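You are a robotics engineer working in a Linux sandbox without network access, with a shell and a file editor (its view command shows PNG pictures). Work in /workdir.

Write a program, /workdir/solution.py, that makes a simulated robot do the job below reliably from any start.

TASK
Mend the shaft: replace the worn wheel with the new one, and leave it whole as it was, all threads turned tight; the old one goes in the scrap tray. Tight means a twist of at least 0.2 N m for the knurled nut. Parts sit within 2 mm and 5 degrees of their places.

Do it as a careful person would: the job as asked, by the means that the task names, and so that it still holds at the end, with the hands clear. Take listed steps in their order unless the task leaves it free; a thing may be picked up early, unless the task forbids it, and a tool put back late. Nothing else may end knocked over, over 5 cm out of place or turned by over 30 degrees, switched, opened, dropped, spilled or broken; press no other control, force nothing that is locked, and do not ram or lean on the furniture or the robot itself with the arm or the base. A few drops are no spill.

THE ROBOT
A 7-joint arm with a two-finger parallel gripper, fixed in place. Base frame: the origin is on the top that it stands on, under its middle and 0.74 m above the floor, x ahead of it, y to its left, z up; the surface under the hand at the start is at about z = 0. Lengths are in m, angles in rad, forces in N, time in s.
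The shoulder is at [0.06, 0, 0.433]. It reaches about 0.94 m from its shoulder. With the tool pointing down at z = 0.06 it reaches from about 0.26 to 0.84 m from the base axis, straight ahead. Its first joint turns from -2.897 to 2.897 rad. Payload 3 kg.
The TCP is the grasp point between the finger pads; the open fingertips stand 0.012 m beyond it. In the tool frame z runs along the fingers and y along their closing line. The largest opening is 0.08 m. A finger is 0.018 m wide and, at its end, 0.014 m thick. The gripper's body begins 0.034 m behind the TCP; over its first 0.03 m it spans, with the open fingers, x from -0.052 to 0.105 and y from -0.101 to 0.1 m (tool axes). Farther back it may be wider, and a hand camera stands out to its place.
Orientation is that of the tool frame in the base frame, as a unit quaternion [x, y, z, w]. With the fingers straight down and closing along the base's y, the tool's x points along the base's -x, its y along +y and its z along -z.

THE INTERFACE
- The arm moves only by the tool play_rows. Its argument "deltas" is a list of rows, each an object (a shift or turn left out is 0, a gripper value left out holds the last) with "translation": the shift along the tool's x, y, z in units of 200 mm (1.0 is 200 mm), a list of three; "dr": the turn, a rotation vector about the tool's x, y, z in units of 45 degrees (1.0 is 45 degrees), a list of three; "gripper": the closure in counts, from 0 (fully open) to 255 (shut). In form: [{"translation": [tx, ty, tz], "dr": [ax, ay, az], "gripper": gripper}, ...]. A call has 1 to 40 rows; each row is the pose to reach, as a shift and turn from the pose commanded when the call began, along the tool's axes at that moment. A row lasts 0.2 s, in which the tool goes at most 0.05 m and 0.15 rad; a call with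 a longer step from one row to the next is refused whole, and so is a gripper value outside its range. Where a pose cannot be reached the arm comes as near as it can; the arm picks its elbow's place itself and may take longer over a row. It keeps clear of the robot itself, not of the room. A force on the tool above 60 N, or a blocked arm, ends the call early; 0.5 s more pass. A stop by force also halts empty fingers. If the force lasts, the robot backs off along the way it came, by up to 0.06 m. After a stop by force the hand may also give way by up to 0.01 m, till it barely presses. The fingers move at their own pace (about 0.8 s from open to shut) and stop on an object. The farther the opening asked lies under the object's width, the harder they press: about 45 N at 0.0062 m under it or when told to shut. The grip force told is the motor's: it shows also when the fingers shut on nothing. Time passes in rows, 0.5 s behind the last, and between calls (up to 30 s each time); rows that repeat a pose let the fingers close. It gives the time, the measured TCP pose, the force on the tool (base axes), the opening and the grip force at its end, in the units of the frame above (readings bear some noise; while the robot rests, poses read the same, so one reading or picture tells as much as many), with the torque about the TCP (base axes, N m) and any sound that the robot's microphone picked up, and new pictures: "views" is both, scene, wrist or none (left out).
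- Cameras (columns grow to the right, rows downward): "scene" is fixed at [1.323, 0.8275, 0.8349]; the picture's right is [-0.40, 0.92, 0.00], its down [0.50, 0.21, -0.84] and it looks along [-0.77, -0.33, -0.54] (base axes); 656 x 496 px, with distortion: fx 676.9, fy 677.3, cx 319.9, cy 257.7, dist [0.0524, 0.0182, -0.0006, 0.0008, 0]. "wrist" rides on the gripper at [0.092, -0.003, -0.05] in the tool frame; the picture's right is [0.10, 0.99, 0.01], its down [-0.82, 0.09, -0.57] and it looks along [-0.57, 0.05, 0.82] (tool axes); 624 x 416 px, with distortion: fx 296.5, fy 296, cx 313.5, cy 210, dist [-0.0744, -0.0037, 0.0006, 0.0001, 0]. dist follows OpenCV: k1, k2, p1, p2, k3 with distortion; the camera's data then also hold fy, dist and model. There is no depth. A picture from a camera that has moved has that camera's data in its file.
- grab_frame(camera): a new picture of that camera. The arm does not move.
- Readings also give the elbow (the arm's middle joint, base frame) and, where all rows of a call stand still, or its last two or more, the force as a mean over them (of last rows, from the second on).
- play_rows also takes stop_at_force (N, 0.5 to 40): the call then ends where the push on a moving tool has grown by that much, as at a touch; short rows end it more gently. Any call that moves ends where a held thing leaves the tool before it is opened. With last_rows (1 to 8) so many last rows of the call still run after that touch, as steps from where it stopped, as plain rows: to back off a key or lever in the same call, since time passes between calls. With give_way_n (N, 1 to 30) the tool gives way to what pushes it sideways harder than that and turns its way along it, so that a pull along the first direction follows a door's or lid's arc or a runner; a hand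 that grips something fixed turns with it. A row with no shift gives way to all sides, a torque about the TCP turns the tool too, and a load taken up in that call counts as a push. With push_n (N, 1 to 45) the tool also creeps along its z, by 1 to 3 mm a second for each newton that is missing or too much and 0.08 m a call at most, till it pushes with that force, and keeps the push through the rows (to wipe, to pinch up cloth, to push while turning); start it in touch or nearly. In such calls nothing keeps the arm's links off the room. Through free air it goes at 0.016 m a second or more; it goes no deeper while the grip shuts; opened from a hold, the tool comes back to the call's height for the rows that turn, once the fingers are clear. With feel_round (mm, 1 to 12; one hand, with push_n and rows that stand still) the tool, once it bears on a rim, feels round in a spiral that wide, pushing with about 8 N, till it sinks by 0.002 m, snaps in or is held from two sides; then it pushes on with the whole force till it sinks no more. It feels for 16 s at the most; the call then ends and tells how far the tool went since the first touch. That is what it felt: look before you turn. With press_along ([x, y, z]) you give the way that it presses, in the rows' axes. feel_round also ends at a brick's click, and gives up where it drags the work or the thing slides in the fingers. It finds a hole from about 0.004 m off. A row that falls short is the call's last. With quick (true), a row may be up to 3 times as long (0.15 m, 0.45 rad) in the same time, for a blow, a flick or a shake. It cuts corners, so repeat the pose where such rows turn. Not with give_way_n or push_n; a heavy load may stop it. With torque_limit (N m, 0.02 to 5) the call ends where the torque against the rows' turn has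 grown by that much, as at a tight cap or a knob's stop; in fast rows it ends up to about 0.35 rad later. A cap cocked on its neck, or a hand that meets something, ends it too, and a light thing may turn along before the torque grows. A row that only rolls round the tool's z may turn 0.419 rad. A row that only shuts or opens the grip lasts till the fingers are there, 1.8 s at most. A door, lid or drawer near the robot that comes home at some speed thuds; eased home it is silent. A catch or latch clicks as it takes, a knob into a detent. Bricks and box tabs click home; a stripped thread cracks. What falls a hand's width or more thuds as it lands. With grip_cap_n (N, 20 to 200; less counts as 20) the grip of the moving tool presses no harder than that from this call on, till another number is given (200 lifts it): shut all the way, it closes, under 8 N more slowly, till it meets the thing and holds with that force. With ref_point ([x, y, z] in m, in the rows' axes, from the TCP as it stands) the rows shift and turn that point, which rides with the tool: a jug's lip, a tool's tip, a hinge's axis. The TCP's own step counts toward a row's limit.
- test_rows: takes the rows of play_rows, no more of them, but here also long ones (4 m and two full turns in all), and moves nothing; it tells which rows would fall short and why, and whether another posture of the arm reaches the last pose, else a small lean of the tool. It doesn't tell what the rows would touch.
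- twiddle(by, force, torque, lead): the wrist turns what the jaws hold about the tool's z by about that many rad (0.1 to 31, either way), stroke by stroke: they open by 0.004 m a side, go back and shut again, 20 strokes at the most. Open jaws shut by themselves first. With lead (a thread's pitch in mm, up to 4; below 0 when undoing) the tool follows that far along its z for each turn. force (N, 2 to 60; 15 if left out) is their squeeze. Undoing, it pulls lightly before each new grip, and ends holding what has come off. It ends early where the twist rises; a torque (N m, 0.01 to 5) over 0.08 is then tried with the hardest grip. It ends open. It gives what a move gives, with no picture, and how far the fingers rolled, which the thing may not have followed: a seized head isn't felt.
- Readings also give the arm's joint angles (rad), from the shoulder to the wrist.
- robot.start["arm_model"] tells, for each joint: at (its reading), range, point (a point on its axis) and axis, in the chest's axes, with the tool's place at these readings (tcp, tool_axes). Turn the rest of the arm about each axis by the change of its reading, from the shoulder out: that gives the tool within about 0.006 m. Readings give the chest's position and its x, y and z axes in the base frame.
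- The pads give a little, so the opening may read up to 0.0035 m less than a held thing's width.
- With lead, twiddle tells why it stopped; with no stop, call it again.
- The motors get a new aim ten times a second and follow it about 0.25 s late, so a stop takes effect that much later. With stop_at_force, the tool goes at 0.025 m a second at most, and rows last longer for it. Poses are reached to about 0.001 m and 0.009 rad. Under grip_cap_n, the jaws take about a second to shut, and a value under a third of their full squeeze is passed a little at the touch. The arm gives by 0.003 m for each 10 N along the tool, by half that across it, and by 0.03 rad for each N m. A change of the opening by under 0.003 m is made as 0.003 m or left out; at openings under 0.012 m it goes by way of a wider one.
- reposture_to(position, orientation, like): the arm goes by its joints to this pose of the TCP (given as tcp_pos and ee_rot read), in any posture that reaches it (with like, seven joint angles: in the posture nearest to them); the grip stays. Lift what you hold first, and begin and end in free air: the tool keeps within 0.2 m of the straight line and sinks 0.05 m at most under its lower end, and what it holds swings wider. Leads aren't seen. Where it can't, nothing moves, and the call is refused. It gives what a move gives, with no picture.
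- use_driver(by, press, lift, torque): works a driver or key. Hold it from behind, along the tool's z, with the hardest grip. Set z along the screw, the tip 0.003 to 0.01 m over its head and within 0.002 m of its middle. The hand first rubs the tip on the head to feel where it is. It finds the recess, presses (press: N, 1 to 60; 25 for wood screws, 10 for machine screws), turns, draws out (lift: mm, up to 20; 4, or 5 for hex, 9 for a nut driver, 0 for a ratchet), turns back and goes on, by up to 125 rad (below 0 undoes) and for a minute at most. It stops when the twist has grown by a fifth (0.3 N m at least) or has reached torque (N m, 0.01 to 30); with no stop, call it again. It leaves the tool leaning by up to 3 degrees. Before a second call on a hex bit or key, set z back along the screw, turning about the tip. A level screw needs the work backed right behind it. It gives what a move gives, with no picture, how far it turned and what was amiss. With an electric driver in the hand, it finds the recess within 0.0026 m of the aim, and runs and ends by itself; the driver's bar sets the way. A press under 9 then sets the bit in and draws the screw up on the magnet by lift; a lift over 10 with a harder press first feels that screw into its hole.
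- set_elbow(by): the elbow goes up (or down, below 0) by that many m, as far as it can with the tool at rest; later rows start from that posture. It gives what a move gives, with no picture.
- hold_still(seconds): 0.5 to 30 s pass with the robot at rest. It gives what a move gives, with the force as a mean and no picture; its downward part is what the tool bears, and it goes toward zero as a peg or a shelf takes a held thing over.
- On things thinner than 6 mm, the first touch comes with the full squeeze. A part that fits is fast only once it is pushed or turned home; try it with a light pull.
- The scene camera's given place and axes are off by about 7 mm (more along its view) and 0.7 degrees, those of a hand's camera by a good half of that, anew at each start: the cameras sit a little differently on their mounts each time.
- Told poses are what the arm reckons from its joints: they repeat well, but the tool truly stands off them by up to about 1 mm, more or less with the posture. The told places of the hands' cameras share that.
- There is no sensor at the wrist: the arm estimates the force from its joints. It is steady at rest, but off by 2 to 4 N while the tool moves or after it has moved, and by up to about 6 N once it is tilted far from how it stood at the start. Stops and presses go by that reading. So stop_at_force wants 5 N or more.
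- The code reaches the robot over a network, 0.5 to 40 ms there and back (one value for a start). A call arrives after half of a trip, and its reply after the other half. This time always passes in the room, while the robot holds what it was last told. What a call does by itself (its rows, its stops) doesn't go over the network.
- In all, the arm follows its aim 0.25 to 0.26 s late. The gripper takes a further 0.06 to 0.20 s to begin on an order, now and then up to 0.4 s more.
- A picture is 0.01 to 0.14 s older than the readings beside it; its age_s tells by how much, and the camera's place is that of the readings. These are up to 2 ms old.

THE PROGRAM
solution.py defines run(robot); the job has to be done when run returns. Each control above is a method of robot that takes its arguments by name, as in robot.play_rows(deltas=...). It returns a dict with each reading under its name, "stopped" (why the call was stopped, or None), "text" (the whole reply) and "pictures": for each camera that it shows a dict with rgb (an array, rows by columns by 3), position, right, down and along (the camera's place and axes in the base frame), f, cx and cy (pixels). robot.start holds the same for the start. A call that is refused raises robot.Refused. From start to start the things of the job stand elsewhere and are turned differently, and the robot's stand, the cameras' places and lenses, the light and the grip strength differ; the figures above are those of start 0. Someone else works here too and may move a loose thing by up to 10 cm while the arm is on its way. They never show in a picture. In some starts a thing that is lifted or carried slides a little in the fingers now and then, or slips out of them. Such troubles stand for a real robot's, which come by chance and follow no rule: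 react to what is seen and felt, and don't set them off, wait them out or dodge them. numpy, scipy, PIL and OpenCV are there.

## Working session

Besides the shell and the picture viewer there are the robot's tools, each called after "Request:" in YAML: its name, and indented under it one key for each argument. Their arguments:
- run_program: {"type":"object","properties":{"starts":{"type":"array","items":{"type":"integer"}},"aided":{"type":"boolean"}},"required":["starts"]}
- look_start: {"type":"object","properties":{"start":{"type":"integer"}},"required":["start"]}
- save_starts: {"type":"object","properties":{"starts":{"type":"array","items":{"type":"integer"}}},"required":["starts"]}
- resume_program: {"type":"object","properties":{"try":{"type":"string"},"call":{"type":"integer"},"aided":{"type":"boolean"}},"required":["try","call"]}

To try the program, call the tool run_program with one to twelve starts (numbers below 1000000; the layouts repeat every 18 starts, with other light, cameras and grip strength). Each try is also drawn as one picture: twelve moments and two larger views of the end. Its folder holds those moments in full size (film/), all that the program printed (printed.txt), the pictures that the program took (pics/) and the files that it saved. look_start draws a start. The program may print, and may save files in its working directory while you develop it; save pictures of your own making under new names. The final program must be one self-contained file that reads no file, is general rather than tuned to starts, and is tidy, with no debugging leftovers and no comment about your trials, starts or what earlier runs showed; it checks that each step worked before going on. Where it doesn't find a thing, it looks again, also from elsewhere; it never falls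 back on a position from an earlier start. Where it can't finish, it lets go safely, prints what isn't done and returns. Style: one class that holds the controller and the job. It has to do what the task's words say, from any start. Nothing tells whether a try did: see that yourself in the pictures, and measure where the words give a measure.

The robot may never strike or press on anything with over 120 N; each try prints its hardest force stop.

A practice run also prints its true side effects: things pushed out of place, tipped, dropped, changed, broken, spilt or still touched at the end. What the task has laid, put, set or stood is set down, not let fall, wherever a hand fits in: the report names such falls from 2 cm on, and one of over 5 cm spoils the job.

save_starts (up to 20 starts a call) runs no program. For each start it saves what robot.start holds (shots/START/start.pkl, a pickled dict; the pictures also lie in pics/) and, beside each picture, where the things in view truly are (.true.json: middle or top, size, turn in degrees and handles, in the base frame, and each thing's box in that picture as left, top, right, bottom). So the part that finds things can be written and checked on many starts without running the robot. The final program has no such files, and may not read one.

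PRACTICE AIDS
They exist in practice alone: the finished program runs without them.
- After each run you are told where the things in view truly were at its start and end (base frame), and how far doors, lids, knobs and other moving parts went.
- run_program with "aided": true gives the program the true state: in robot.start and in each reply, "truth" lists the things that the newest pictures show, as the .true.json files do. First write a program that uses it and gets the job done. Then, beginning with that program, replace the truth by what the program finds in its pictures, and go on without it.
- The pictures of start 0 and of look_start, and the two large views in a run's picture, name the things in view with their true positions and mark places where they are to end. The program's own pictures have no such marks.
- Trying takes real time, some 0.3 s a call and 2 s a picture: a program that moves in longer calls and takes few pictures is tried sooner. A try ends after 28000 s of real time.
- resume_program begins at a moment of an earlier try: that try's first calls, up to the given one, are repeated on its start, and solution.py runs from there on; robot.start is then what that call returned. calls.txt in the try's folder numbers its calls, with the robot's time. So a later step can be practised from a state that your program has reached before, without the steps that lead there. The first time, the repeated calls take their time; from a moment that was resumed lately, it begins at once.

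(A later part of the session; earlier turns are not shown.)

Request:
run_program:
  starts: [1000,1001,1002,1003,1004,1005,1006,1007,1008,1009,1010,1011]

```text
start 1000: the program ran to its end; ended at 906 s after 370 calls; force stops 0; side effects: none; picture: runs/045_start1000/film.png
truly, at the start (base frame, m): belt pulley middle [0.486, 0.196, 0.034], turned 9.0 degrees; brass spacer middle [0.486, 0.196, 0.048], turned 9.0 degrees; new wheel middle [0.549, 0.303, 0.003], turned -47.0 degrees; brass spacer middle [0.486, 0.196, 0.078], turned 9.0 degrees; ball bearing middle [0.486, 0.196, 0.091], turned 9.0 degrees; end collar middle [0.486, 0.196, 0.102], turned 9.0 degrees; knurled nut middle [0.486, 0.196, 0.115], turned 9.0 degrees; worn wheel middle [0.486, 0.196, 0.063], turned 9.0 degrees; scrap tray top [0.696, 0.298, -0.002], turned 15.0 degrees; leaflet middle [0.399, 0.46, 0.134], turned 14.0 degrees
truly, at the end (base frame, m): belt pulley middle [0.486, 0.196, 0.034], turned 9.0 degrees; brass spacer middle [0.486, 0.196, 0.048], turned 9.0 degrees; new wheel middle [0.486, 0.196, 0.063], turned -179.0 degrees; brass spacer middle [0.486, 0.196, 0.078], turned 9.0 degrees; ball bearing middle [0.486, 0.196, 0.091], turned 10.0 degrees; end collar middle [0.486, 0.196, 0.102], turned 9.0 degrees; knurled nut middle [0.486, 0.196, 0.115], turned -59.0 degrees; worn wheel middle [0.699, 0.298, 0.007], turned -65.0 degrees; scrap tray top [0.697, 0.298, -0.002], turned 15.0 degrees; scrap tray middle [0.697, 0.298, 0.008], turned 15.0 degrees; leaflet middle [0.399, 0.46, 0.134], turned 14.0 degrees
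The shaft is mended.

start 1001: the program ran to its end; ended at 1149 s after 478 calls; force stops 0; side effects: none; picture: runs/045_start1001/film.png
truly, at the start (base frame, m): belt pulley middle [0.475, -0.061, 0.037], turned 167.0 degrees; brass spacer middle [0.475, -0.061, 0.051], turned 167.0 degrees; new wheel middle [0.378, 0.117, 0.005], turned 65.0 degrees; brass spacer middle [0.475, -0.061, 0.082], turned 167.0 degrees; ball bearing middle [0.475, -0.061, 0.094], turned 167.0 degrees; end collar middle [0.475, -0.061, 0.106], turned 167.0 degrees; knurled nut middle [0.475, -0.061, 0.119], turned 167.0 degrees; worn wheel middle [0.475, -0.061, 0.066], turned 167.0 degrees; scrap tray top [0.252, -0.075, 0.0], turned 174.0 degrees; leaflet middle [0.32, -0.318, 0.129], turned 171.0 degrees
truly, at the end (base frame, m): belt pulley middle [0.475, -0.061, 0.037], turned 167.0 degrees; brass spacer middle [0.475, -0.061, 0.051], turned 167.0 degrees; new wheel middle [0.475, -0.061, 0.066], turned -23.0 degrees; brass spacer middle [0.475, -0.061, 0.082], turned 66.0 degrees; ball bearing middle [0.475, -0.061, 0.094], turned 165.0 degrees; end collar middle [0.475, -0.061, 0.106], turned 165.0 degrees; knurled nut middle [0.475, -0.061, 0.119], turned 114.0 degrees; worn wheel middle [0.263, -0.077, 0.009], turned 110.0 degrees; scrap tray top [0.252, -0.075, 0.0], turned 174.0 degrees; scrap tray middle [0.252, -0.075, 0.01], turned 174.0 degrees; leaflet middle [0.32, -0.318, 0.129], turned 171.0 degrees
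Trouble: the spacer slipped out of the fingers.
Trouble: the spacer is not where it was.
The shaft is mended.

start 1002: the program ran to its end; ended at 777 s after 340 calls; force stops 0; side effects: none; picture: runs/045_start1002/film.png
truly, at the start (base frame, m): belt pulley middle [0.406, 0.028, 0.037], turned 169.0 degrees; brass spacer middle [0.406, 0.028, 0.051], turned 169.0 degrees; new wheel middle [0.199, 0.259, 0.004], turned -178.0 degrees; brass spacer middle [0.406, 0.028, 0.083], turned 169.0 degrees; ball bearing middle [0.406, 0.028, 0.096], turned 169.0 degrees; end collar middle [0.406, 0.028, 0.108], turned 169.0 degrees; knurled nut middle [0.406, 0.028, 0.125], turned 111.0 degrees; worn wheel middle [0.406, 0.028, 0.067], turned 169.0 degrees; scrap tray top [0.259, -0.003, -0.001], turned 112.0 degrees
truly, at the end (base frame, m): belt pulley middle [0.406, 0.028, 0.037], turned 169.0 degrees; brass spacer middle [0.406, 0.028, 0.051], turned 170.0 degrees; new wheel middle [0.406, 0.028, 0.067], turned 127.0 degrees; brass spacer middle [0.406, 0.028, 0.083], turned 95.0 degrees; ball bearing middle [0.406, 0.028, 0.096], turned 170.0 degrees; end collar middle [0.406, 0.028, 0.108], turned -179.0 degrees; knurled nut middle [0.406, 0.028, 0.122], turned 10.0 degrees; worn wheel middle [0.259, -0.002, 0.007], turned 164.0 degrees; scrap tray top [0.259, -0.002, -0.001], turned 112.0 degrees; scrap tray middle [0.259, -0.002, 0.008], turned 112.0 degrees; leaflet middle [0.396, -0.262, 0.134], turned 171.0 degrees
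The shaft is mended.

start 1003: the program ran to its end; ended at 719 s after 326 calls; force stops 0; side effects: none; picture: runs/045_start1003/film.png
truly, at the start (base frame, m): belt pulley middle [0.455, 0.337, 0.036], turned 13.0 degrees; brass spacer middle [0.455, 0.337, 0.05], turned 13.0 degrees; new wheel middle [0.737, 0.349, 0.004], turned -94.0 degrees; brass spacer middle [0.455, 0.337, 0.08], turned 13.0 degrees; ball bearing middle [0.455, 0.337, 0.092], turned 13.0 degrees; end collar middle [0.455, 0.337, 0.103], turned 13.0 degrees; knurled nut middle [0.455, 0.337, 0.119], turned 114.0 degrees; worn wheel middle [0.455, 0.337, 0.065], turned 13.0 degrees; scrap tray top [0.647, 0.467, 0.0], turned 21.0 degrees
truly, at the end (base frame, m): belt pulley middle [0.455, 0.337, 0.036], turned 13.0 degrees; new wheel middle [0.455, 0.337, 0.065], turned 39.0 degrees; brass spacer middle [0.455, 0.337, 0.08], turned 13.0 degrees; ball bearing middle [0.455, 0.337, 0.092], turned 13.0 degrees; end collar middle [0.455, 0.337, 0.103], turned 14.0 degrees; knurled nut middle [0.455, 0.337, 0.117], turned -106.0 degrees; worn wheel middle [0.645, 0.467, 0.008], turned -49.0 degrees; scrap tray top [0.648, 0.468, 0.0], turned 21.0 degrees; scrap tray middle [0.648, 0.468, 0.01], turned 21.0 degrees; leaflet middle [0.394, 0.606, 0.126], turned 6.0 degrees
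The shaft is mended.

start 1004: the program ran to its end; ended at 949 s after 460 calls; force stops 0; side effects: none; picture: runs/045_start1004/film.png
truly, at the start (base frame, m): belt pulley middle [0.389, -0.132, 0.036], turned 174.0 degrees; brass spacer middle [0.389, -0.132, 0.051], turned 174.0 degrees; new wheel middle [0.323, -0.036, 0.004], turned 131.0 degrees; brass spacer middle [0.389, -0.132, 0.082], turned 174.0 degrees; ball bearing middle [0.389, -0.132, 0.095], turned 174.0 degrees; end collar middle [0.389, -0.132, 0.106], turned 174.0 degrees; knurled nut middle [0.389, -0.132, 0.122], turned -125.0 degrees; worn wheel middle [0.389, -0.132, 0.066], turned 174.0 degrees; scrap tray top [0.167, -0.187, -0.001], turned 160.0 degrees
truly, at the end (base frame, m): belt pulley middle [0.389, -0.133, 0.036], turned 176.0 degrees; new wheel middle [0.389, -0.132, 0.066], turned -5.0 degrees; brass spacer middle [0.389, -0.133, 0.082], turned 133.0 degrees; ball bearing middle [0.389, -0.132, 0.095], turned 173.0 degrees; end collar middle [0.388, -0.133, 0.106], turned 114.0 degrees; knurled nut middle [0.389, -0.132, 0.12], turned 81.0 degrees; worn wheel middle [0.169, -0.186, 0.008], turned 136.0 degrees; scrap tray top [0.167, -0.187, -0.001], turned 160.0 degrees; scrap tray middle [0.167, -0.187, 0.009], turned 160.0 degrees; leaflet middle [0.5, -0.383, 0.133], turned 170.0 degrees
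Trouble: the spacer slipped out of the fingers.
Trouble: the new wheel slipped out of the fingers.
Trouble: the new wheel has shifted in the fingers.
The shaft is mended.

start 1005: the program ran to its end; ended at 854 s after 345 calls; force stops 0; side effects: none; picture: runs/045_start1005/film.png
truly, at the start (base frame, m): belt pulley middle [0.396, -0.312, 0.034], turned 131.0 degrees; brass spacer middle [0.396, -0.312, 0.048], turned 131.0 degrees; new wheel middle [0.399, -0.157, 0.003], turned 107.0 degrees; brass spacer middle [0.396, -0.312, 0.078], turned 131.0 degrees; ball bearing middle [0.396, -0.312, 0.09], turned 131.0 degrees; end collar middle [0.396, -0.312, 0.102], turned 131.0 degrees; knurled nut middle [0.396, -0.312, 0.115], turned 131.0 degrees; worn wheel middle [0.396, -0.312, 0.063], turned 131.0 degrees; scrap tray top [0.204, -0.196, -0.001], turned 119.0 degrees; scrap tray middle [0.204, -0.196, 0.01], turned 119.0 degrees
truly, at the end (base frame, m): belt pulley middle [0.396, -0.312, 0.034], turned 131.0 degrees; brass spacer middle [0.397, -0.312, 0.048], turned 131.0 degrees; new wheel middle [0.396, -0.312, 0.063], turned 60.0 degrees; brass spacer middle [0.396, -0.312, 0.078], turned 130.0 degrees; ball bearing middle [0.397, -0.312, 0.09], turned 130.0 degrees; end collar middle [0.396, -0.312, 0.102], turned 130.0 degrees; knurled nut middle [0.396, -0.312, 0.115], turned -65.0 degrees; worn wheel middle [0.205, -0.196, 0.008], turned -165.0 degrees; scrap tray top [0.204, -0.196, -0.001], turned 119.0 degrees; scrap tray middle [0.204, -0.196, 0.01], turned 119.0 degrees; leaflet middle [0.122, -0.422, 0.121], turned 139.0 degrees
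The shaft is mended.

start 1006: the program ran to its end; ended at 782 s after 328 calls; force stops 0; side effects: none; picture: runs/045_start1006/film.png
truly, at the start (base frame, m): belt pulley middle [0.249, 0.403, 0.031], turned 59.0 degrees; brass spacer middle [0.249, 0.403, 0.045], turned 59.0 degrees; new wheel middle [0.43, 0.534, -0.001], turned -77.0 degrees; brass spacer middle [0.249, 0.403, 0.076], turned 59.0 degrees; ball bearing middle [0.249, 0.403, 0.088], turned 59.0 degrees; end collar middle [0.249, 0.403, 0.1], turned 59.0 degrees; knurled nut middle [0.249, 0.403, 0.114], turned -31.0 degrees; worn wheel middle [0.249, 0.403, 0.06], turned 59.0 degrees; scrap tray top [0.296, 0.622, -0.006], turned 53.0 degrees
truly, at the end (base frame, m): belt pulley middle [0.249, 0.403, 0.031], turned 59.0 degrees; brass spacer middle [0.249, 0.403, 0.045], turned 59.0 degrees; new wheel middle [0.249, 0.403, 0.06], turned 38.0 degrees; brass spacer middle [0.249, 0.403, 0.076], turned 59.0 degrees; ball bearing middle [0.249, 0.403, 0.088], turned 55.0 degrees; end collar middle [0.249, 0.403, 0.1], turned 58.0 degrees; knurled nut middle [0.249, 0.403, 0.113], turned 131.0 degrees; worn wheel middle [0.294, 0.625, 0.003], turned 124.0 degrees; scrap tray top [0.296, 0.623, -0.006], turned 53.0 degrees; scrap tray middle [0.296, 0.623, 0.005], turned 53.0 degrees; leaflet middle [0.02, 0.585, 0.125], turned 59.0 degrees
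The shaft is mended.

start 1007: the program ran to its end; ended at 1161 s after 533 calls; force stops 0; side effects: none; picture: runs/045_start1007/film.png
truly, at the start (base frame, m): belt pulley middle [0.444, 0.042, 0.035], turned -166.0 degrees; brass spacer middle [0.444, 0.042, 0.049], turned -166.0 degrees; new wheel middle [0.429, -0.049, 0.003], turned 170.0 degrees; brass spacer middle [0.444, 0.042, 0.08], turned -166.0 degrees; ball bearing middle [0.444, 0.042, 0.093], turned -166.0 degrees; end collar middle [0.444, 0.042, 0.104], turned -166.0 degrees; knurled nut middle [0.444, 0.042, 0.119], turned 66.0 degrees; worn wheel middle [0.444, 0.042, 0.065], turned -166.0 degrees; scrap tray top [0.255, -0.069, -0.002], turned -162.0 degrees
truly, at the end (base frame, m): belt pulley middle [0.444, 0.042, 0.035], turned -166.0 degrees; brass spacer middle [0.444, 0.042, 0.049], turned -166.0 degrees; new wheel middle [0.443, 0.042, 0.065], turned -98.0 degrees; brass spacer middle [0.444, 0.042, 0.08], turned -164.0 degrees; ball bearing middle [0.444, 0.042, 0.093], turned -158.0 degrees; end collar middle [0.443, 0.042, 0.104], turned -133.0 degrees; knurled nut middle [0.444, 0.042, 0.118], turned 85.0 degrees; worn wheel middle [0.256, -0.068, 0.007], turned 154.0 degrees; scrap tray top [0.255, -0.069, -0.002], turned -162.0 degrees; scrap tray middle [0.255, -0.069, 0.007], turned -162.0 degrees; leaflet middle [0.591, -0.23, 0.13], turned -164.0 degrees
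Trouble: the collar slipped out of the fingers.
Trouble: the new wheel slipped out of the fingers.
The shaft is mended.

start 1008: the program ran to its end; ended at 908 s after 373 calls; force stops 0; side effects: none; picture: runs/045_start1008/film.png
truly, at the start (base frame, m): belt pulley middle [0.277, 0.405, 0.04], turned 59.0 degrees; brass spacer middle [0.277, 0.405, 0.055], turned 59.0 degrees; new wheel middle [0.515, 0.565, 0.008], turned 127.0 degrees; brass spacer middle [0.277, 0.405, 0.085], turned 59.0 degrees; ball bearing middle [0.277, 0.405, 0.098], turned 59.0 degrees; end collar middle [0.277, 0.405, 0.109], turned 59.0 degrees; knurled nut middle [0.277, 0.405, 0.125], turned 78.0 degrees; worn wheel middle [0.277, 0.405, 0.07], turned 59.0 degrees; scrap tray top [0.331, 0.576, 0.004], turned 42.0 degrees
truly, at the end (base frame, m): belt pulley middle [0.277, 0.405, 0.04], turned 59.0 degrees; brass spacer middle [0.277, 0.405, 0.055], turned 59.0 degrees; new wheel middle [0.277, 0.405, 0.07], turned -103.0 degrees; brass spacer middle [0.277, 0.405, 0.085], turned 59.0 degrees; ball bearing middle [0.277, 0.405, 0.098], turned 23.0 degrees; end collar middle [0.277, 0.405, 0.11], turned 59.0 degrees; knurled nut middle [0.277, 0.405, 0.123], turned 100.0 degrees; worn wheel middle [0.33, 0.576, 0.012], turned -13.0 degrees; scrap tray top [0.331, 0.577, 0.004], turned 42.0 degrees; scrap tray middle [0.331, 0.577, 0.014], turned 42.0 degrees; leaflet middle [0.063, 0.522, 0.132], turned 56.0 degrees
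The shaft is mended.

start 1009: the program ran to its end; ended at 865 s after 357 calls; force stops 0; side effects: none; picture: runs/045_start1009/film.png
truly, at the start (base frame, m): belt pulley middle [0.481, 0.228, 0.039], turned 14.0 degrees; brass spacer middle [0.481, 0.228, 0.053], turned 14.0 degrees; new wheel middle [0.727, 0.256, 0.006], turned 160.0 degrees; brass spacer middle [0.481, 0.228, 0.085], turned 14.0 degrees; ball bearing middle [0.481, 0.228, 0.098], turned 14.0 degrees; end collar middle [0.481, 0.228, 0.109], turned 14.0 degrees; knurled nut middle [0.481, 0.228, 0.124], turned 126.0 degrees; worn wheel middle [0.481, 0.228, 0.069], turned 14.0 degrees; scrap tray top [0.671, 0.358, 0.001], turned 11.0 degrees; leaflet middle [0.42, 0.499, 0.134], turned 17.0 degrees
truly, at the end (base frame, m): belt pulley middle [0.481, 0.228, 0.039], turned 12.0 degrees; brass spacer middle [0.481, 0.228, 0.053], turned 12.0 degrees; new wheel middle [0.482, 0.228, 0.069], turned -91.0 degrees; brass spacer middle [0.481, 0.228, 0.085], turned 12.0 degrees; ball bearing middle [0.482, 0.228, 0.098], turned 45.0 degrees; end collar middle [0.481, 0.228, 0.109], turned 30.0 degrees; knurled nut middle [0.481, 0.228, 0.123], turned -159.0 degrees; worn wheel middle [0.671, 0.359, 0.01], turned 76.0 degrees; scrap tray top [0.672, 0.359, 0.001], turned 11.0 degrees; scrap tray middle [0.672, 0.359, 0.012], turned 11.0 degrees; leaflet middle [0.42, 0.499, 0.134], turned 17.0 degrees
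The shaft is mended.

start 1010: the program ran to its end; ended at 906 s after 393 calls; force stops 0; side effects: none; picture: runs/045_start1010/film.png
truly, at the start (base frame, m): belt pulley middle [0.24, -0.387, 0.039], turned 127.0 degrees; brass spacer middle [0.24, -0.387, 0.053], turned 127.0 degrees; new wheel middle [0.198, -0.302, 0.008], turned 160.0 degrees; brass spacer middle [0.24, -0.387, 0.082], turned 127.0 degrees; ball bearing middle [0.24, -0.387, 0.094], turned 127.0 degrees; end collar middle [0.24, -0.387, 0.106], turned 127.0 degrees; knurled nut middle [0.24, -0.387, 0.119], turned -142.0 degrees; worn wheel middle [0.24, -0.387, 0.067], turned 127.0 degrees; scrap tray top [0.04, -0.266, 0.004], turned 139.0 degrees; leaflet middle [0.068, -0.597, 0.133], turned 129.0 degrees
truly, at the end (base frame, m): belt pulley middle [0.24, -0.387, 0.039], turned 128.0 degrees; brass spacer middle [0.24, -0.387, 0.053], turned 127.0 degrees; new wheel middle [0.24, -0.387, 0.067], turned 105.0 degrees; brass spacer middle [0.24, -0.387, 0.082], turned 127.0 degrees; ball bearing middle [0.24, -0.387, 0.094], turned 127.0 degrees; end collar middle [0.24, -0.388, 0.106], turned 128.0 degrees; knurled nut middle [0.24, -0.387, 0.119], turned 83.0 degrees; worn wheel middle [0.041, -0.268, 0.012], turned 98.0 degrees; scrap tray top [0.04, -0.265, 0.004], turned 139.0 degrees; scrap tray middle [0.04, -0.265, 0.014], turned 139.0 degrees; leaflet middle [0.068, -0.597, 0.133], turned 129.0 degrees
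Trouble: the new wheel slipped out of the fingers.
The shaft is mended.

start 1011: the program ran to its end; ended at 944 s after 450 calls; force stops 0; side effects: none; picture: runs/045_start1011/film.png
truly, at the start (base frame, m): belt pulley middle [0.498, -0.017, 0.04], turned 168.0 degrees; brass spacer middle [0.498, -0.017, 0.055], turned 168.0 degrees; new wheel middle [0.524, 0.112, 0.008], turned 83.0 degrees; brass spacer middle [0.498, -0.017, 0.086], turned 168.0 degrees; ball bearing middle [0.498, -0.017, 0.098], turned 168.0 degrees; end collar middle [0.498, -0.017, 0.11], turned 168.0 degrees; knurled nut middle [0.498, -0.017, 0.126], turned -47.0 degrees; worn wheel middle [0.498, -0.017, 0.07], turned 168.0 degrees; scrap tray top [0.342, 0.096, 0.003], turned 172.0 degrees; scrap tray middle [0.342, 0.096, 0.013], turned 172.0 degrees
truly, at the end (base frame, m): belt pulley middle [0.498, -0.017, 0.04], turned 168.0 degrees; new wheel middle [0.498, -0.017, 0.07], turned 76.0 degrees; brass spacer middle [0.498, -0.017, 0.086], turned 164.0 degrees; ball bearing middle [0.498, -0.017, 0.098], turned 164.0 degrees; end collar middle [0.498, -0.018, 0.11], turned 35.0 degrees; knurled nut middle [0.498, -0.017, 0.124], turned -155.0 degrees; worn wheel middle [0.343, 0.097, 0.012], turned -21.0 degrees; scrap tray top [0.342, 0.096, 0.003], turned 172.0 degrees; scrap tray middle [0.342, 0.096, 0.013], turned 172.0 degrees; leaflet middle [0.456, -0.239, 0.139], turned 167.0 degrees
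Trouble: the worn wheel slipped out of the fingers.
Trouble: the new wheel slipped out of the fingers.
Trouble: the new wheel slipped out of the fingers.
The shaft is mended.
```

View /workdir/runs/045_start1011/film.png

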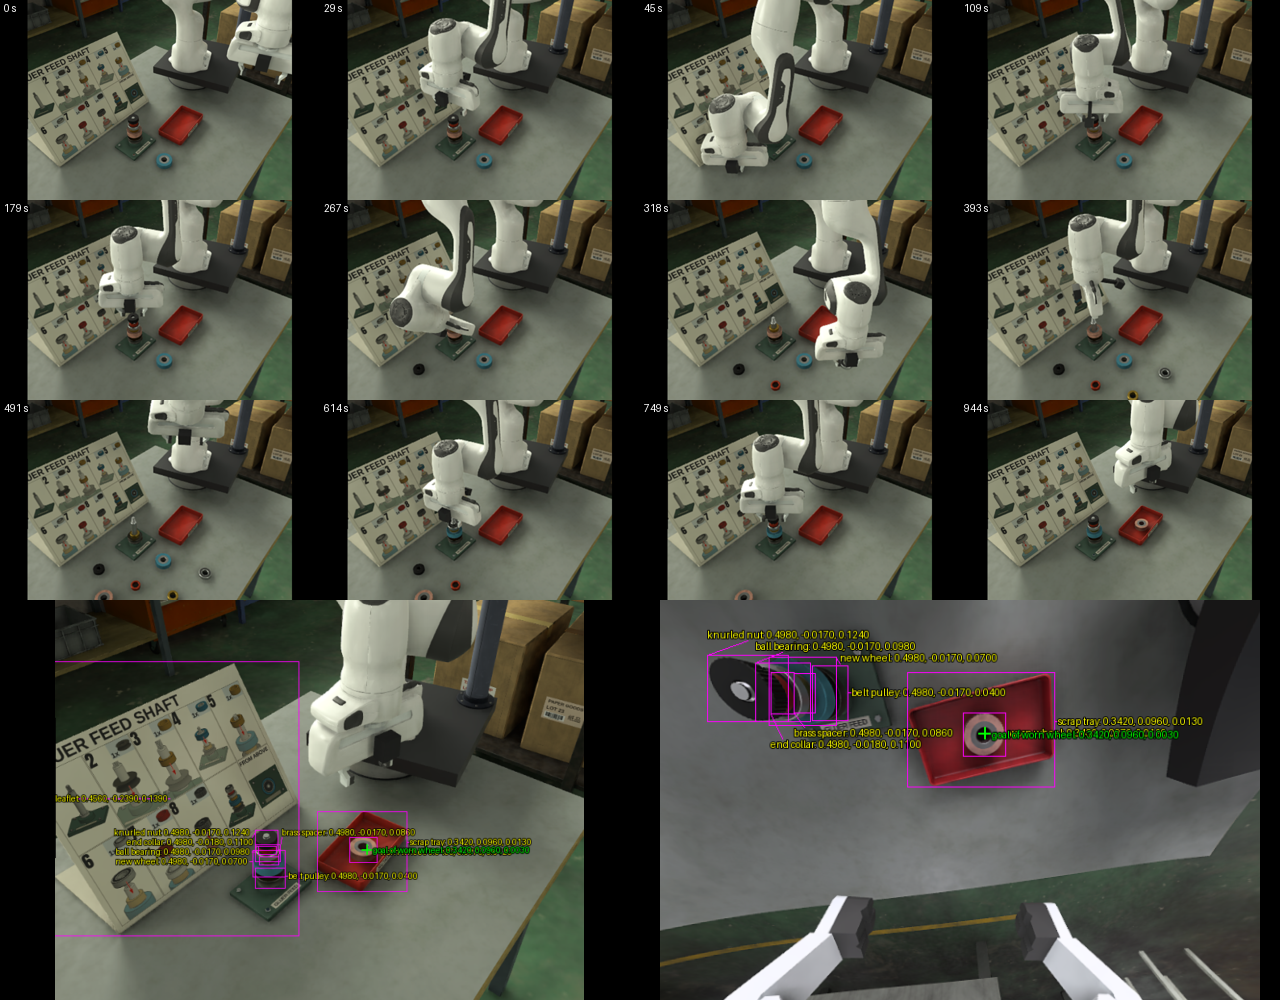

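```bash
cd /workdir; sed -n 1,420p solution.py
```

```text
"""Mends the gluer feed shaft: strips it to the worn wheel, fits the new one and builds it up."""
import cv2
import numpy as np
from scipy.optimize import least_squares
from scipy.spatial.transform import Rotation


class ShaftMender:
    """The controller and the job. A ring's place is the middle of its lower face."""

    UP = np.array([0.0, 0.0, 1.0])

    # Rings at nominal size: outer radius, thickness, colour of the side, and the bands of the
    # face as (outer radius, colour) from the rim inward, the last of them being the bore.
    RINGS = {
        "boss": (0.0215, 0.0327, "green", [(0.0215, "green")]),
        "pulley": (0.0260, 0.0152, "iron", [(0.0260, "iron")]),
        "lower spacer": (0.0162, 0.0135, "brass", [(0.0162, "brass"), (0.0102, "hole")]),
        "worn wheel": (0.0257, 0.0173, "tan", [(0.0257, "tan"), (0.0176, "steel"), (0.0102, "hole")]),
        "new wheel": (0.0269, 0.0173, "blue", [(0.0269, "blue"), (0.0176, "steel"), (0.0102, "hole")]),
        "spacer": (0.0162, 0.0135, "brass", [(0.0162, "brass"), (0.0102, "hole")]),
        "bearing": (0.0200, 0.0115, "steel",
                    [(0.0200, "steel"), (0.0174, "black"), (0.0130, "steel"), (0.0102, "hole")]),
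        "collar": (0.0148, 0.0115, "red", [(0.0148, "red"), (0.0102, "hole")]),
        "nut": (0.0178, 0.0144, "black", [(0.0178, "black"), (0.0062, "hole")]),
    }
    BEVELS = {"bearing": 0.0005, "nut": 0.0003}  # by so much their bevelled rims look smaller
    COLOURS = {
        "green": (58, 88, 70), "iron": (62, 60, 56), "brass": (135, 102, 32), "tan": (180, 130, 102),
        "blue": (62, 135, 168), "steel": (135, 136, 138), "red": (155, 44, 38), "black": (42, 42, 43),
        "hole": (28, 29, 28), "table": (122, 125, 122),
    }
    FIXED = ["boss", "pulley", "lower spacer"]
    UPPER = ["spacer", "bearing", "collar"]
    PUSH_FIT = "bearing"
    TURNED = ("nut", PUSH_FIT)               # these are held with the hand upright
    SHAFT = (0.0096, 0.1115)                 # radius, height of its shoulder
    STUD = (0.0058, 0.1330)                  # radius, height of its tip
    PLATE = np.array([0.0575, 0.0475, 0.008])  # half length, half width, height
    TRAY_RIM, TRAY_FLOOR = 0.028, 0.004
    LEAFLET_HEIGHT, LEAFLET_LEAN = 0.285, 0.52
    PITCH_MM = 1.75
    TIGHT = 0.2

    # The fingers are shorter than the shaft, so rings are held with the hand leaning this far:
    # the shaft then passes between the palm and the camera.
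    LEAN = np.radians(45)
    LEANS = np.radians([0, 12, 22, 31, 45])
    SWINGS = range(-120, 181, 15)            # turns of the wrist, in degrees, from camera toward the base
    HOVER = 0.045                            # height over a grip from which a ring is looked at
    SIDES = (range(-90, -44, 15), range(75, 136, 15), range(0, 31, 15))  # swings for views from three sides
    BANDS = ((0.0, 1.0), (0.33, 0.60), (0.44, 0.52))  # distances from the shoulder, ever easier to reach
    SLANTS = np.radians([(0, 0)] + [(yaw, 90) for yaw in range(0, 180, 20)]
                        + [(yaw, tilt) for tilt in (22, 45, 68) for yaw in range(0, 360, 30)])
    SEARCH_TURNS = (0.0, 0.6, -0.6, -1.3, 1.3)
    SEEN, SURE = 0.48, 0.66                  # scores at which a ring counts as seen, and as beyond doubt
    ATTEMPTS = 8

    # The hand as boxes in the tool frame (lower corner, upper corner).
    HAND = np.array([
        [[-0.020, -0.102, -0.060], [0.020, 0.102, -0.034]],      # palm
        [[-0.027, -0.104, -0.112], [0.027, 0.104, -0.060]],
        [[-0.032, -0.050, -0.115], [0.032, 0.050, -0.060]],
        [[-0.053, -0.018, -0.090], [-0.030, 0.018, -0.048]],     # block at its back
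        [[0.075, -0.022, -0.085], [0.113, 0.022, -0.042]],       # camera and bracket
        [[0.030, -0.012, -0.100], [0.080, 0.012, -0.068]],
        [[-0.040, -0.092, -0.160], [0.040, 0.000, -0.112]],      # nose and plug of the wrist
        [[-0.015, 0.000, -0.145], [0.015, 0.110, -0.112]],
    ])
    WRIST = ((0.046, -0.170, -0.112), (0.055, -0.260, -0.160))  # cylinders round the tool's z
    STAND = np.array([[-0.19, -0.13], [0.15, 0.20]])  # the plate that the arm stands on

    def __init__(self, robot):
        self.robot = robot
        self.arm = {key: np.array(value) for key, value in robot.start["arm_model"].items()}
        self.chest = np.array(robot.start["chest position"])
        self.shoulder = self.chest + self.arm["point"][0]
        self.read(robot.start)
        self.reset_aim()
        self.mount = np.zeros(6)             # correction of the hand camera, in its own axes
        self.axis = None                     # where the shaft stands
        self.table = 0.0
        self.scale = 1.0
        self.plate_yaw = 0.0
        self.stack = self.FIXED + ["worn wheel"] + self.UPPER + ["nut"]
        self.loose = {}                      # places of the rings that lie about
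        self.askew = {}                      # yaw and tilt of those that may not lie flat
        self.tray = None                     # middle, yaw, half sizes
        self.leaflet = np.zeros((0, 3))
        self.bare = None                     # places on the table that are free
        self.held = None
        self.held_width = 0.0
        self.held_lean = 0.0                 # the hand's lean at which the held ring is level
        self.held_true = True                # whether it sits well enough in the fingers to be fitted

    # ------------------------------------------------------------------ moving

    @staticmethod
    def require(condition, trouble):
        if not condition:
            raise RuntimeError(trouble)

    def read(self, reply):
        """Takes over the readings of a reply. Tells why the call was stopped, if it was."""
        self.pos = np.array(reply["tcp_pos"])
        self.rot = Rotation.from_quat(reply["ee_rot"]).as_matrix()
        self.force = np.array(reply["contact_force"])
        self.torque = np.array(reply["wrist_torque"])
        self.joints = np.array(reply["joint angles"])
        self.width = reply["gripper_width"]
        self.stopped = reply["stopped"] or ""
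        return self.stopped

    def reset_aim(self):
        """Takes the measured pose as the commanded one, as the robot does after a stop."""
        self.aim_pos, self.aim_rot, self.aim_checks = self.pos.copy(), self.rot.copy(), 1

    @staticmethod
    def heading(yaw):
        return np.array([np.cos(yaw), np.sin(yaw), 0.0])

    def orient(self, yaw, lean):
        """Tool axes with the camera toward yaw, and the fingers pointing that way by lean."""
        out = self.heading(yaw)
        x = np.cos(lean) * out + np.sin(lean) * self.UP
        z = np.sin(lean) * out - np.cos(lean) * self.UP
        return np.column_stack([x, np.cross(z, x), z])

    def ahead(self, rot):
        """The level direction from the fingers toward the camera."""
        return np.cross(self.UP, rot[:, 1])

    def bearing_of(self, point):
        """The direction of a point from the shoulder."""
        return np.arctan2(point[1] - self.shoulder[1], point[0] - self.shoulder[0])

    def to_polar(self, pos, rot, near=0.6):
        """A pose as bearing, distance, height, the wrist's swing (near a given one) and the hand's lean."""
        bearing = self.bearing_of(pos)
        yaw = np.arctan2(rot[0, 1], -rot[1, 1])
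        swing = (yaw - bearing - near) % (2 * np.pi) - np.pi + near
        distance = np.linalg.norm((pos - self.shoulder)[:2])
        return np.array([bearing, distance, pos[2], swing, np.arcsin(rot[2, 0])])

    def from_polar(self, polar):
        """The place and axes of a pose given as by to_polar."""
        bearing, distance, height, swing, lean = polar
        pos = self.shoulder + distance * self.heading(bearing)
        return np.array([pos[0], pos[1], height]), self.orient(bearing + np.pi + swing, lean)

    def arc(self, start, end):
        """Poses that go round the arm's base, from one at the wrist's present swing to another."""
        a, b = self.to_polar(*start, near=-self.joints[6]), self.to_polar(*end)
        gap = np.abs(b - a)
        length = np.linalg.norm([gap[0] * max(a[1], b[1]), gap[1], gap[2]])
        turn = np.hypot((b - a)[0] + (b - a)[3], gap[4])
        count = int(max(length / 0.03, turn / 0.12)) + 1
        return [self.from_polar(a + (b - a) * k / count) for k in range(1, count + 1)]

    @staticmethod
    def straight(corners, rot):
        """Poses with the same axes along straight lines through the corners."""
        return [(pos, rot) for a, b in zip(corners, corners[1:])
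                for pos in np.linspace(a, b, int(np.ceil(np.linalg.norm(b - a) / 0.02)) + 1)[1:]]

    def line(self, pos, rot, step):
        """Poses, a step apart, from the commanded one straight to another."""
        turn = Rotation.from_matrix(self.aim_rot.T @ rot).as_rotvec()
        shift = pos - self.aim_pos
        count = int(max(min(np.linalg.norm(shift) / step, 39), np.linalg.norm(turn) / 0.12)) + 1
        return [(self.aim_pos + shift * k / count,
                 self.aim_rot @ Rotation.from_rotvec(turn * k / count).as_matrix())
                for k in range(1, count + 1)]

    def rows(self, poses):
        """The poses as rows from the commanded one, with turns that run on past half a circle."""
        back, turn, rows = self.aim_rot.T, np.zeros(3), []
        for pos, rot in poses:
            short = Rotation.from_matrix(back @ rot).as_rotvec()
            long = short * (1 - 2 * np.pi / max(np.linalg.norm(short), 1e-9))
            turn = min(short, long, key=lambda way: np.linalg.norm(way - turn))
            rows.append({"translation": (back @ (pos - self.aim_pos) / 0.2).tolist(),
                         "dr": (turn / (np.pi / 4)).tolist()})
        return rows

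    def play(self, poses, **options):
        """Runs through the poses and keeps track of the commanded one. Tells if it got there."""
        for first in range(0, len(poses), 40):
            part = poses[first:first + 40]
            origin, way = self.aim_pos, part[-1][0] - self.aim_pos
            unturned = np.allclose(self.aim_rot, part[-1][1], atol=0.01)
            self.read(self.robot.play_rows(deltas=self.rows(part), **options))
            if not self.stopped:
                self.aim_pos, self.aim_rot = part[-1]
            elif unturned and "row's line" in self.stopped:
                self.aim_pos = origin + way * (way @ (self.pos - origin)) / max(way @ way, 1e-12)
            else:
                self.reset_aim()
            give = 1 + np.linalg.norm(self.force) / 15
            astray = (np.linalg.norm(self.aim_pos - self.pos) > 0.005 * give
                      or not np.allclose(self.aim_rot, self.rot, atol=0.04 * give))
            if astray:
                self.reset_aim()
            self.check_hold()
            if self.stopped or astray:
                return False
        return True

    def check_hold(self):
        """Notices when the held ring has left the fingers, and opens them lest they shut on the shaft."""
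        name = self.held
        if name and ("left the tool" in self.stopped or self.width < self.held_width - 0.007):
            self.release(self.seat(self.stack) if self.on_axis(self.pos) else np.r_[self.pos[:2], self.table])
            self.askew[name] = np.zeros(2)
            raise RuntimeError(f"the {name} slipped out of the fingers")

    def trim_aim(self):
        """In free air the readings scatter round the commanded pose, so their mean tells it."""
        self.aim_checks = min(self.aim_checks + 1, 5)
        turn = Rotation.from_matrix(self.aim_rot.T @ self.rot).as_rotvec() / self.aim_checks
        self.aim_rot = self.aim_rot @ Rotation.from_rotvec(turn).as_matrix()
        self.aim_pos = self.aim_pos + (self.pos - self.aim_pos) / self.aim_checks

    def move(self, pos, rot=None, step=0.025, **options):
        """Goes straight to a pose. Tells if it got there."""
        rot = self.aim_rot if rot is None else rot
        return self.play(self.line(np.array(pos, float), rot, step), **options)

    def move_to_height(self, height, **options):
        return self.move([self.aim_pos[0], self.aim_pos[1], height], **options)

    def set_jaws(self, opening):
        """Drives the jaws to an opening, with the hardest grip where they meet something."""
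        counts = int(round(255 * (1 - np.clip(opening / 0.08, 0, 1))))
        if self.read(self.robot.play_rows(deltas=[{"gripper": counts}] * 2, grip_cap_n=200)):
            self.reset_aim()

    # ---------------------------------------------------------------- planning

    def forward(self, joints):
        """The tool's pose, and a point and the direction of each joint's axis."""
        rot, shift, points, axes = np.eye(3), self.chest, [], []
        turns = Rotation.from_rotvec(self.arm["axis"] * (joints - self.arm["at"])[:, None])
        for turn, point, axis in zip(turns.as_matrix(), self.arm["point"], self.arm["axis"]):
            points.append(rot @ point + shift)
            axes.append(rot @ axis)
            rot = rot @ turn
            shift = points[-1] - rot @ point
        return (rot @ self.arm["tcp"] + shift, rot @ self.arm["tool_axes"].T,
                np.array(points), np.array(axes))

    def posture(self, pos, rot, near=None):
        """Joint angles for a pose, near given ones or with the elbow up; None if there are none."""
        bearing, _, _, swing, _ = self.to_polar(pos, rot)
        joints = np.array([bearing, 0.5, 0.0, 2.1, 0.0, 0.6, -swing]) if near is None else near
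        for _ in range(30):
            at, axes_now, points, axes = self.forward(joints)
            miss = np.r_[pos - at, 0.3 * Rotation.from_matrix(rot @ axes_now.T).as_rotvec()]
            if np.linalg.norm(miss) < 0.001:
                return joints
            slope = np.c_[np.cross(axes, at - points), 0.3 * axes]
            step = slope @ np.linalg.solve(slope.T @ slope + 1e-4 * np.eye(6), miss)
            joints = np.clip(joints + step * min(1.0, 0.3 / np.abs(step).max()), *self.arm["range"].T)
        return None

    def ease(self, joints):
        """How far, in rad, a posture is from the joints' ends and from a straight arm."""
        if joints is None:
            return -1.0
        low, high = self.arm["range"].T
        return min(np.min(joints - low), np.min(high - joints), joints[3] - 0.6)

    def outline(self, middle, yaw, half, heights):
        """Points along a level rectangle, at each of the heights."""
        run = np.linspace(-1, 1, int(max(half[:2]) / 0.004))
        one = np.ones_like(run)
        u, v = np.r_[run, run, one, -one] * half[0], np.r_[one, -one, run, run] * half[1]
        flat = np.outer(u, self.heading(yaw)) + np.outer(v, self.heading(yaw + np.pi / 2))
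        return np.vstack([flat + [middle[0], middle[1], z] for z in heights])

    @staticmethod
    def circle(middle, radius, heights, count=20):
        """Points along a level circle, at each of the heights."""
        angle = np.arange(count) * 2 * np.pi / count
        flat = radius * np.c_[np.cos(angle), np.sin(angle), np.zeros(count)]
        return np.vstack([flat + [middle[0], middle[1], z] for z in heights])

    def size(self, name):
        """A ring's radius and thickness."""
        return self.scale * np.array(self.RINGS[name][:2])

    def seat(self, below):
        """The place on the shaft on top of the given rings."""
        return np.r_[self.axis, self.table + sum(self.size(name)[1] for name in below)]

    def tip(self):
        """The height of the stud's tip."""
        return self.table + self.scale * self.STUD[1]

    def obstacles(self, without=()):
        """Points on all that the arm has to keep clear of."""
        found = [self.leaflet, self.outline(self.STAND.mean(0), 0.0, np.ptp(self.STAND, axis=0) / 2,
                                            [0.07, 0.10]),
                 self.circle(self.shoulder, 0.065, np.arange(0.12, 0.4, 0.03))]
        if self.axis is not None and "shaft" not in without:
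            plate = self.scale * self.PLATE
            found.append(self.outline(self.axis, self.plate_yaw, plate, [self.table + plate[2]]))
            found.append(self.circle(self.axis, self.SHAFT[0], self.tip() - np.arange(7) * 0.012, 8))
            for k, name in enumerate(self.stack):
                ends = self.seat(self.stack[:k])[2] + np.array([0, self.size(name)[1]])
                found.append(self.circle(self.axis, self.size(name)[0], ends))
        if self.tray is not None:
            found.append(self.outline(*self.tray, self.table + np.array([0.015, self.TRAY_RIM + 0.002])))
        for name, place in self.loose.items():
            if name not in without:
                radius, thickness = self.size(name)
                top = thickness / 2 + radius if name in self.askew else thickness
                found.append(self.circle(place, radius, [place[2] + top]))
        return np.vstack(found)

    @staticmethod
    def fingers(opening):
        """Both fingers as boxes in the tool frame."""
        side = opening / 2
        finger = np.array([[[-0.010, side, -0.010], [0.010, side + 0.015, 0.012]],
                           [[-0.011, side + 0.002, -0.022], [0.011, side + 0.021, -0.010]],
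                           [[-0.011, side + 0.004, -0.034], [0.011, side + 0.027, -0.022]]])
        return np.concatenate([finger, np.sort(finger * [1, -1, 1], axis=1)])

    def clearance(self, points, pos, rot, opening, joints=None):
        """The least distance of the hand, and with joints of the forearm too, from the points."""
        boxes = np.concatenate([self.HAND, self.fingers(opening)])
        local = (points - pos) @ rot
        outside = np.maximum(np.maximum(boxes[:, None, 0] - local, local - boxes[:, None, 1]), 0)
        least = np.sqrt((outside ** 2).sum(2).min())
        for radius, low, high in self.WRIST:
            least = min(least, np.hypot(np.maximum(np.hypot(local[:, 0], local[:, 1]) - radius, 0),
                                        local[:, 2] - np.clip(local[:, 2], low, high)).min())
        if joints is not None:
            _, _, at, axes = self.forward(joints)
            balls = np.vstack([np.linspace(at[5], at[3], 6), at[5] + np.outer([-0.07, 0.07], axes[5]),
                               (at[5] + pos - 0.21 * rot[:, 2]) / 2])
            least = min(least, np.linalg.norm(points - balls[:, None], axis=2).min() - 0.062)
        return least

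    def grip_point(self, place, rot):
        """Where the TCP is when the pads hold a ring at this place, the fingertips just off its seat."""
        drop = 0.012 * abs(rot[2, 2]) + 0.009 * abs(rot[2, 0])
        return place + (drop + 0.0018) * self.UP - 0.003 * rot[:, 2] * [1, 1, 0]

    def cruise(self):
        """The TCP's height at which a held ring passes over the shaft."""
        return self.tip() + 0.04

    def way_out(self, pos, rot, height):
        """Two waypoints up from a pose: straight up at first, then outward if the base is too near."""
        low = np.r_[pos[:2], max(pos[2], self.table + 0.02 + self.HOVER)]
        high = np.r_[pos[:2], max(pos[2], height)]
        out = self.heading(self.bearing_of(pos))
        while (high - self.shoulder) @ out < 0.4 and self.ease(self.posture(high, rot)) < 0.15:
            high = high + 0.02 * out
        return low, high

    def stance(self, place, lean, opening, without=(), swings=SWINGS, back=0.0):
        """The best way to hold the hand over a place: its merit (from 1 on it is roomy) and axes.

        The hand comes straight down, or from so far back.
        """
        points = self.obstacles(without)
        points = points[np.linalg.norm((points - place)[:, :2], axis=1) < 0.4]
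        best = (0.0, None)
        for swing in np.radians(swings):
            rot = self.orient(self.bearing_of(place) + np.pi + swing, lean)
            grip = self.grip_point(place, rot)
            if self.clearance(points, grip, rot, opening) < 0.002:
                continue
            joints = self.posture(grip, rot)
            ease = self.ease(joints)
            if ease <= 0:
                continue
            way = np.linspace(*self.way_out(grip - back * self.ahead(rot), rot, self.cruise()), 5)
            room = min(self.clearance(points, grip, rot, opening, joints),
                       *(self.clearance(points, pos, rot, opening) for pos in way))
            merit = min(room / 0.012, ease / 0.2, 2.5)
            merit *= 1 + 0.1 * min(ease, 0.8) + min(room, 0.05) - 0.02 * abs(swing)
            if merit > best[0] and room > 0.002 and self.ease(self.posture(way[-1], rot)) > 0.05:
                best = (merit, rot)
        return best

    def into_band(self, pos, band):
        """The nearest place whose distance from the shoulder lies in the band."""
        out = self.heading(self.bearing_of(pos))
        distance = (pos - self.shoulder) @ out
        return pos + (np.clip(distance, *band) - distance) * out

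    def room_on_way(self, points, pos, rot):
        """The least distance from the points of the open hand and of a ring that it might hold."""
        aside = np.linalg.norm((points - pos)[:, :2], axis=1) - 0.03
        over = pos[2] - 0.017 - points[:, 2]
        return min(self.clearance(points, pos, rot, 0.08), np.hypot(np.maximum(aside, 0), np.maximum(over, 0)).min())

    def route(self, pos, rot, band):
        """Poses to above pos: up, then across within the band, at the least height that is clear."""
        points = self.obstacles()
        for height in [self.table + 0.08] * bool(self.held) + list(np.arange(self.cruise(), 0.37, 0.04)):
            start, end = self.way_out(self.aim_pos, self.aim_rot, height), self.way_out(pos, rot, height)
            first, last = self.into_band(start[1], band), self.into_band(end[1], band)
            across = (self.straight([start[1], first], self.aim_rot) + self.arc((first, self.aim_rot), (last, rot))
                      + self.straight([last, end[1]], rot))
            room = [self.room_on_way(points, *pose) for pose in across]
            if min(room) > 0.02 or height >= self.cruise() and min(room) > min(room[0], room[-1]) - 0.002:
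                break
        return self.straight([self.aim_pos, *start], self.aim_rot) + across + self.straight(end[::-1], rot)

    def in_reach(self, poses):
        """Tells if the arm can follow the poses from its present posture."""
        some = poses[::-(len(poses) // 40 + 1)][::-1]
        return "fall short" not in self.robot.test_rows(deltas=self.rows(some))["text"]

    def take_route(self, pos, rot):
```

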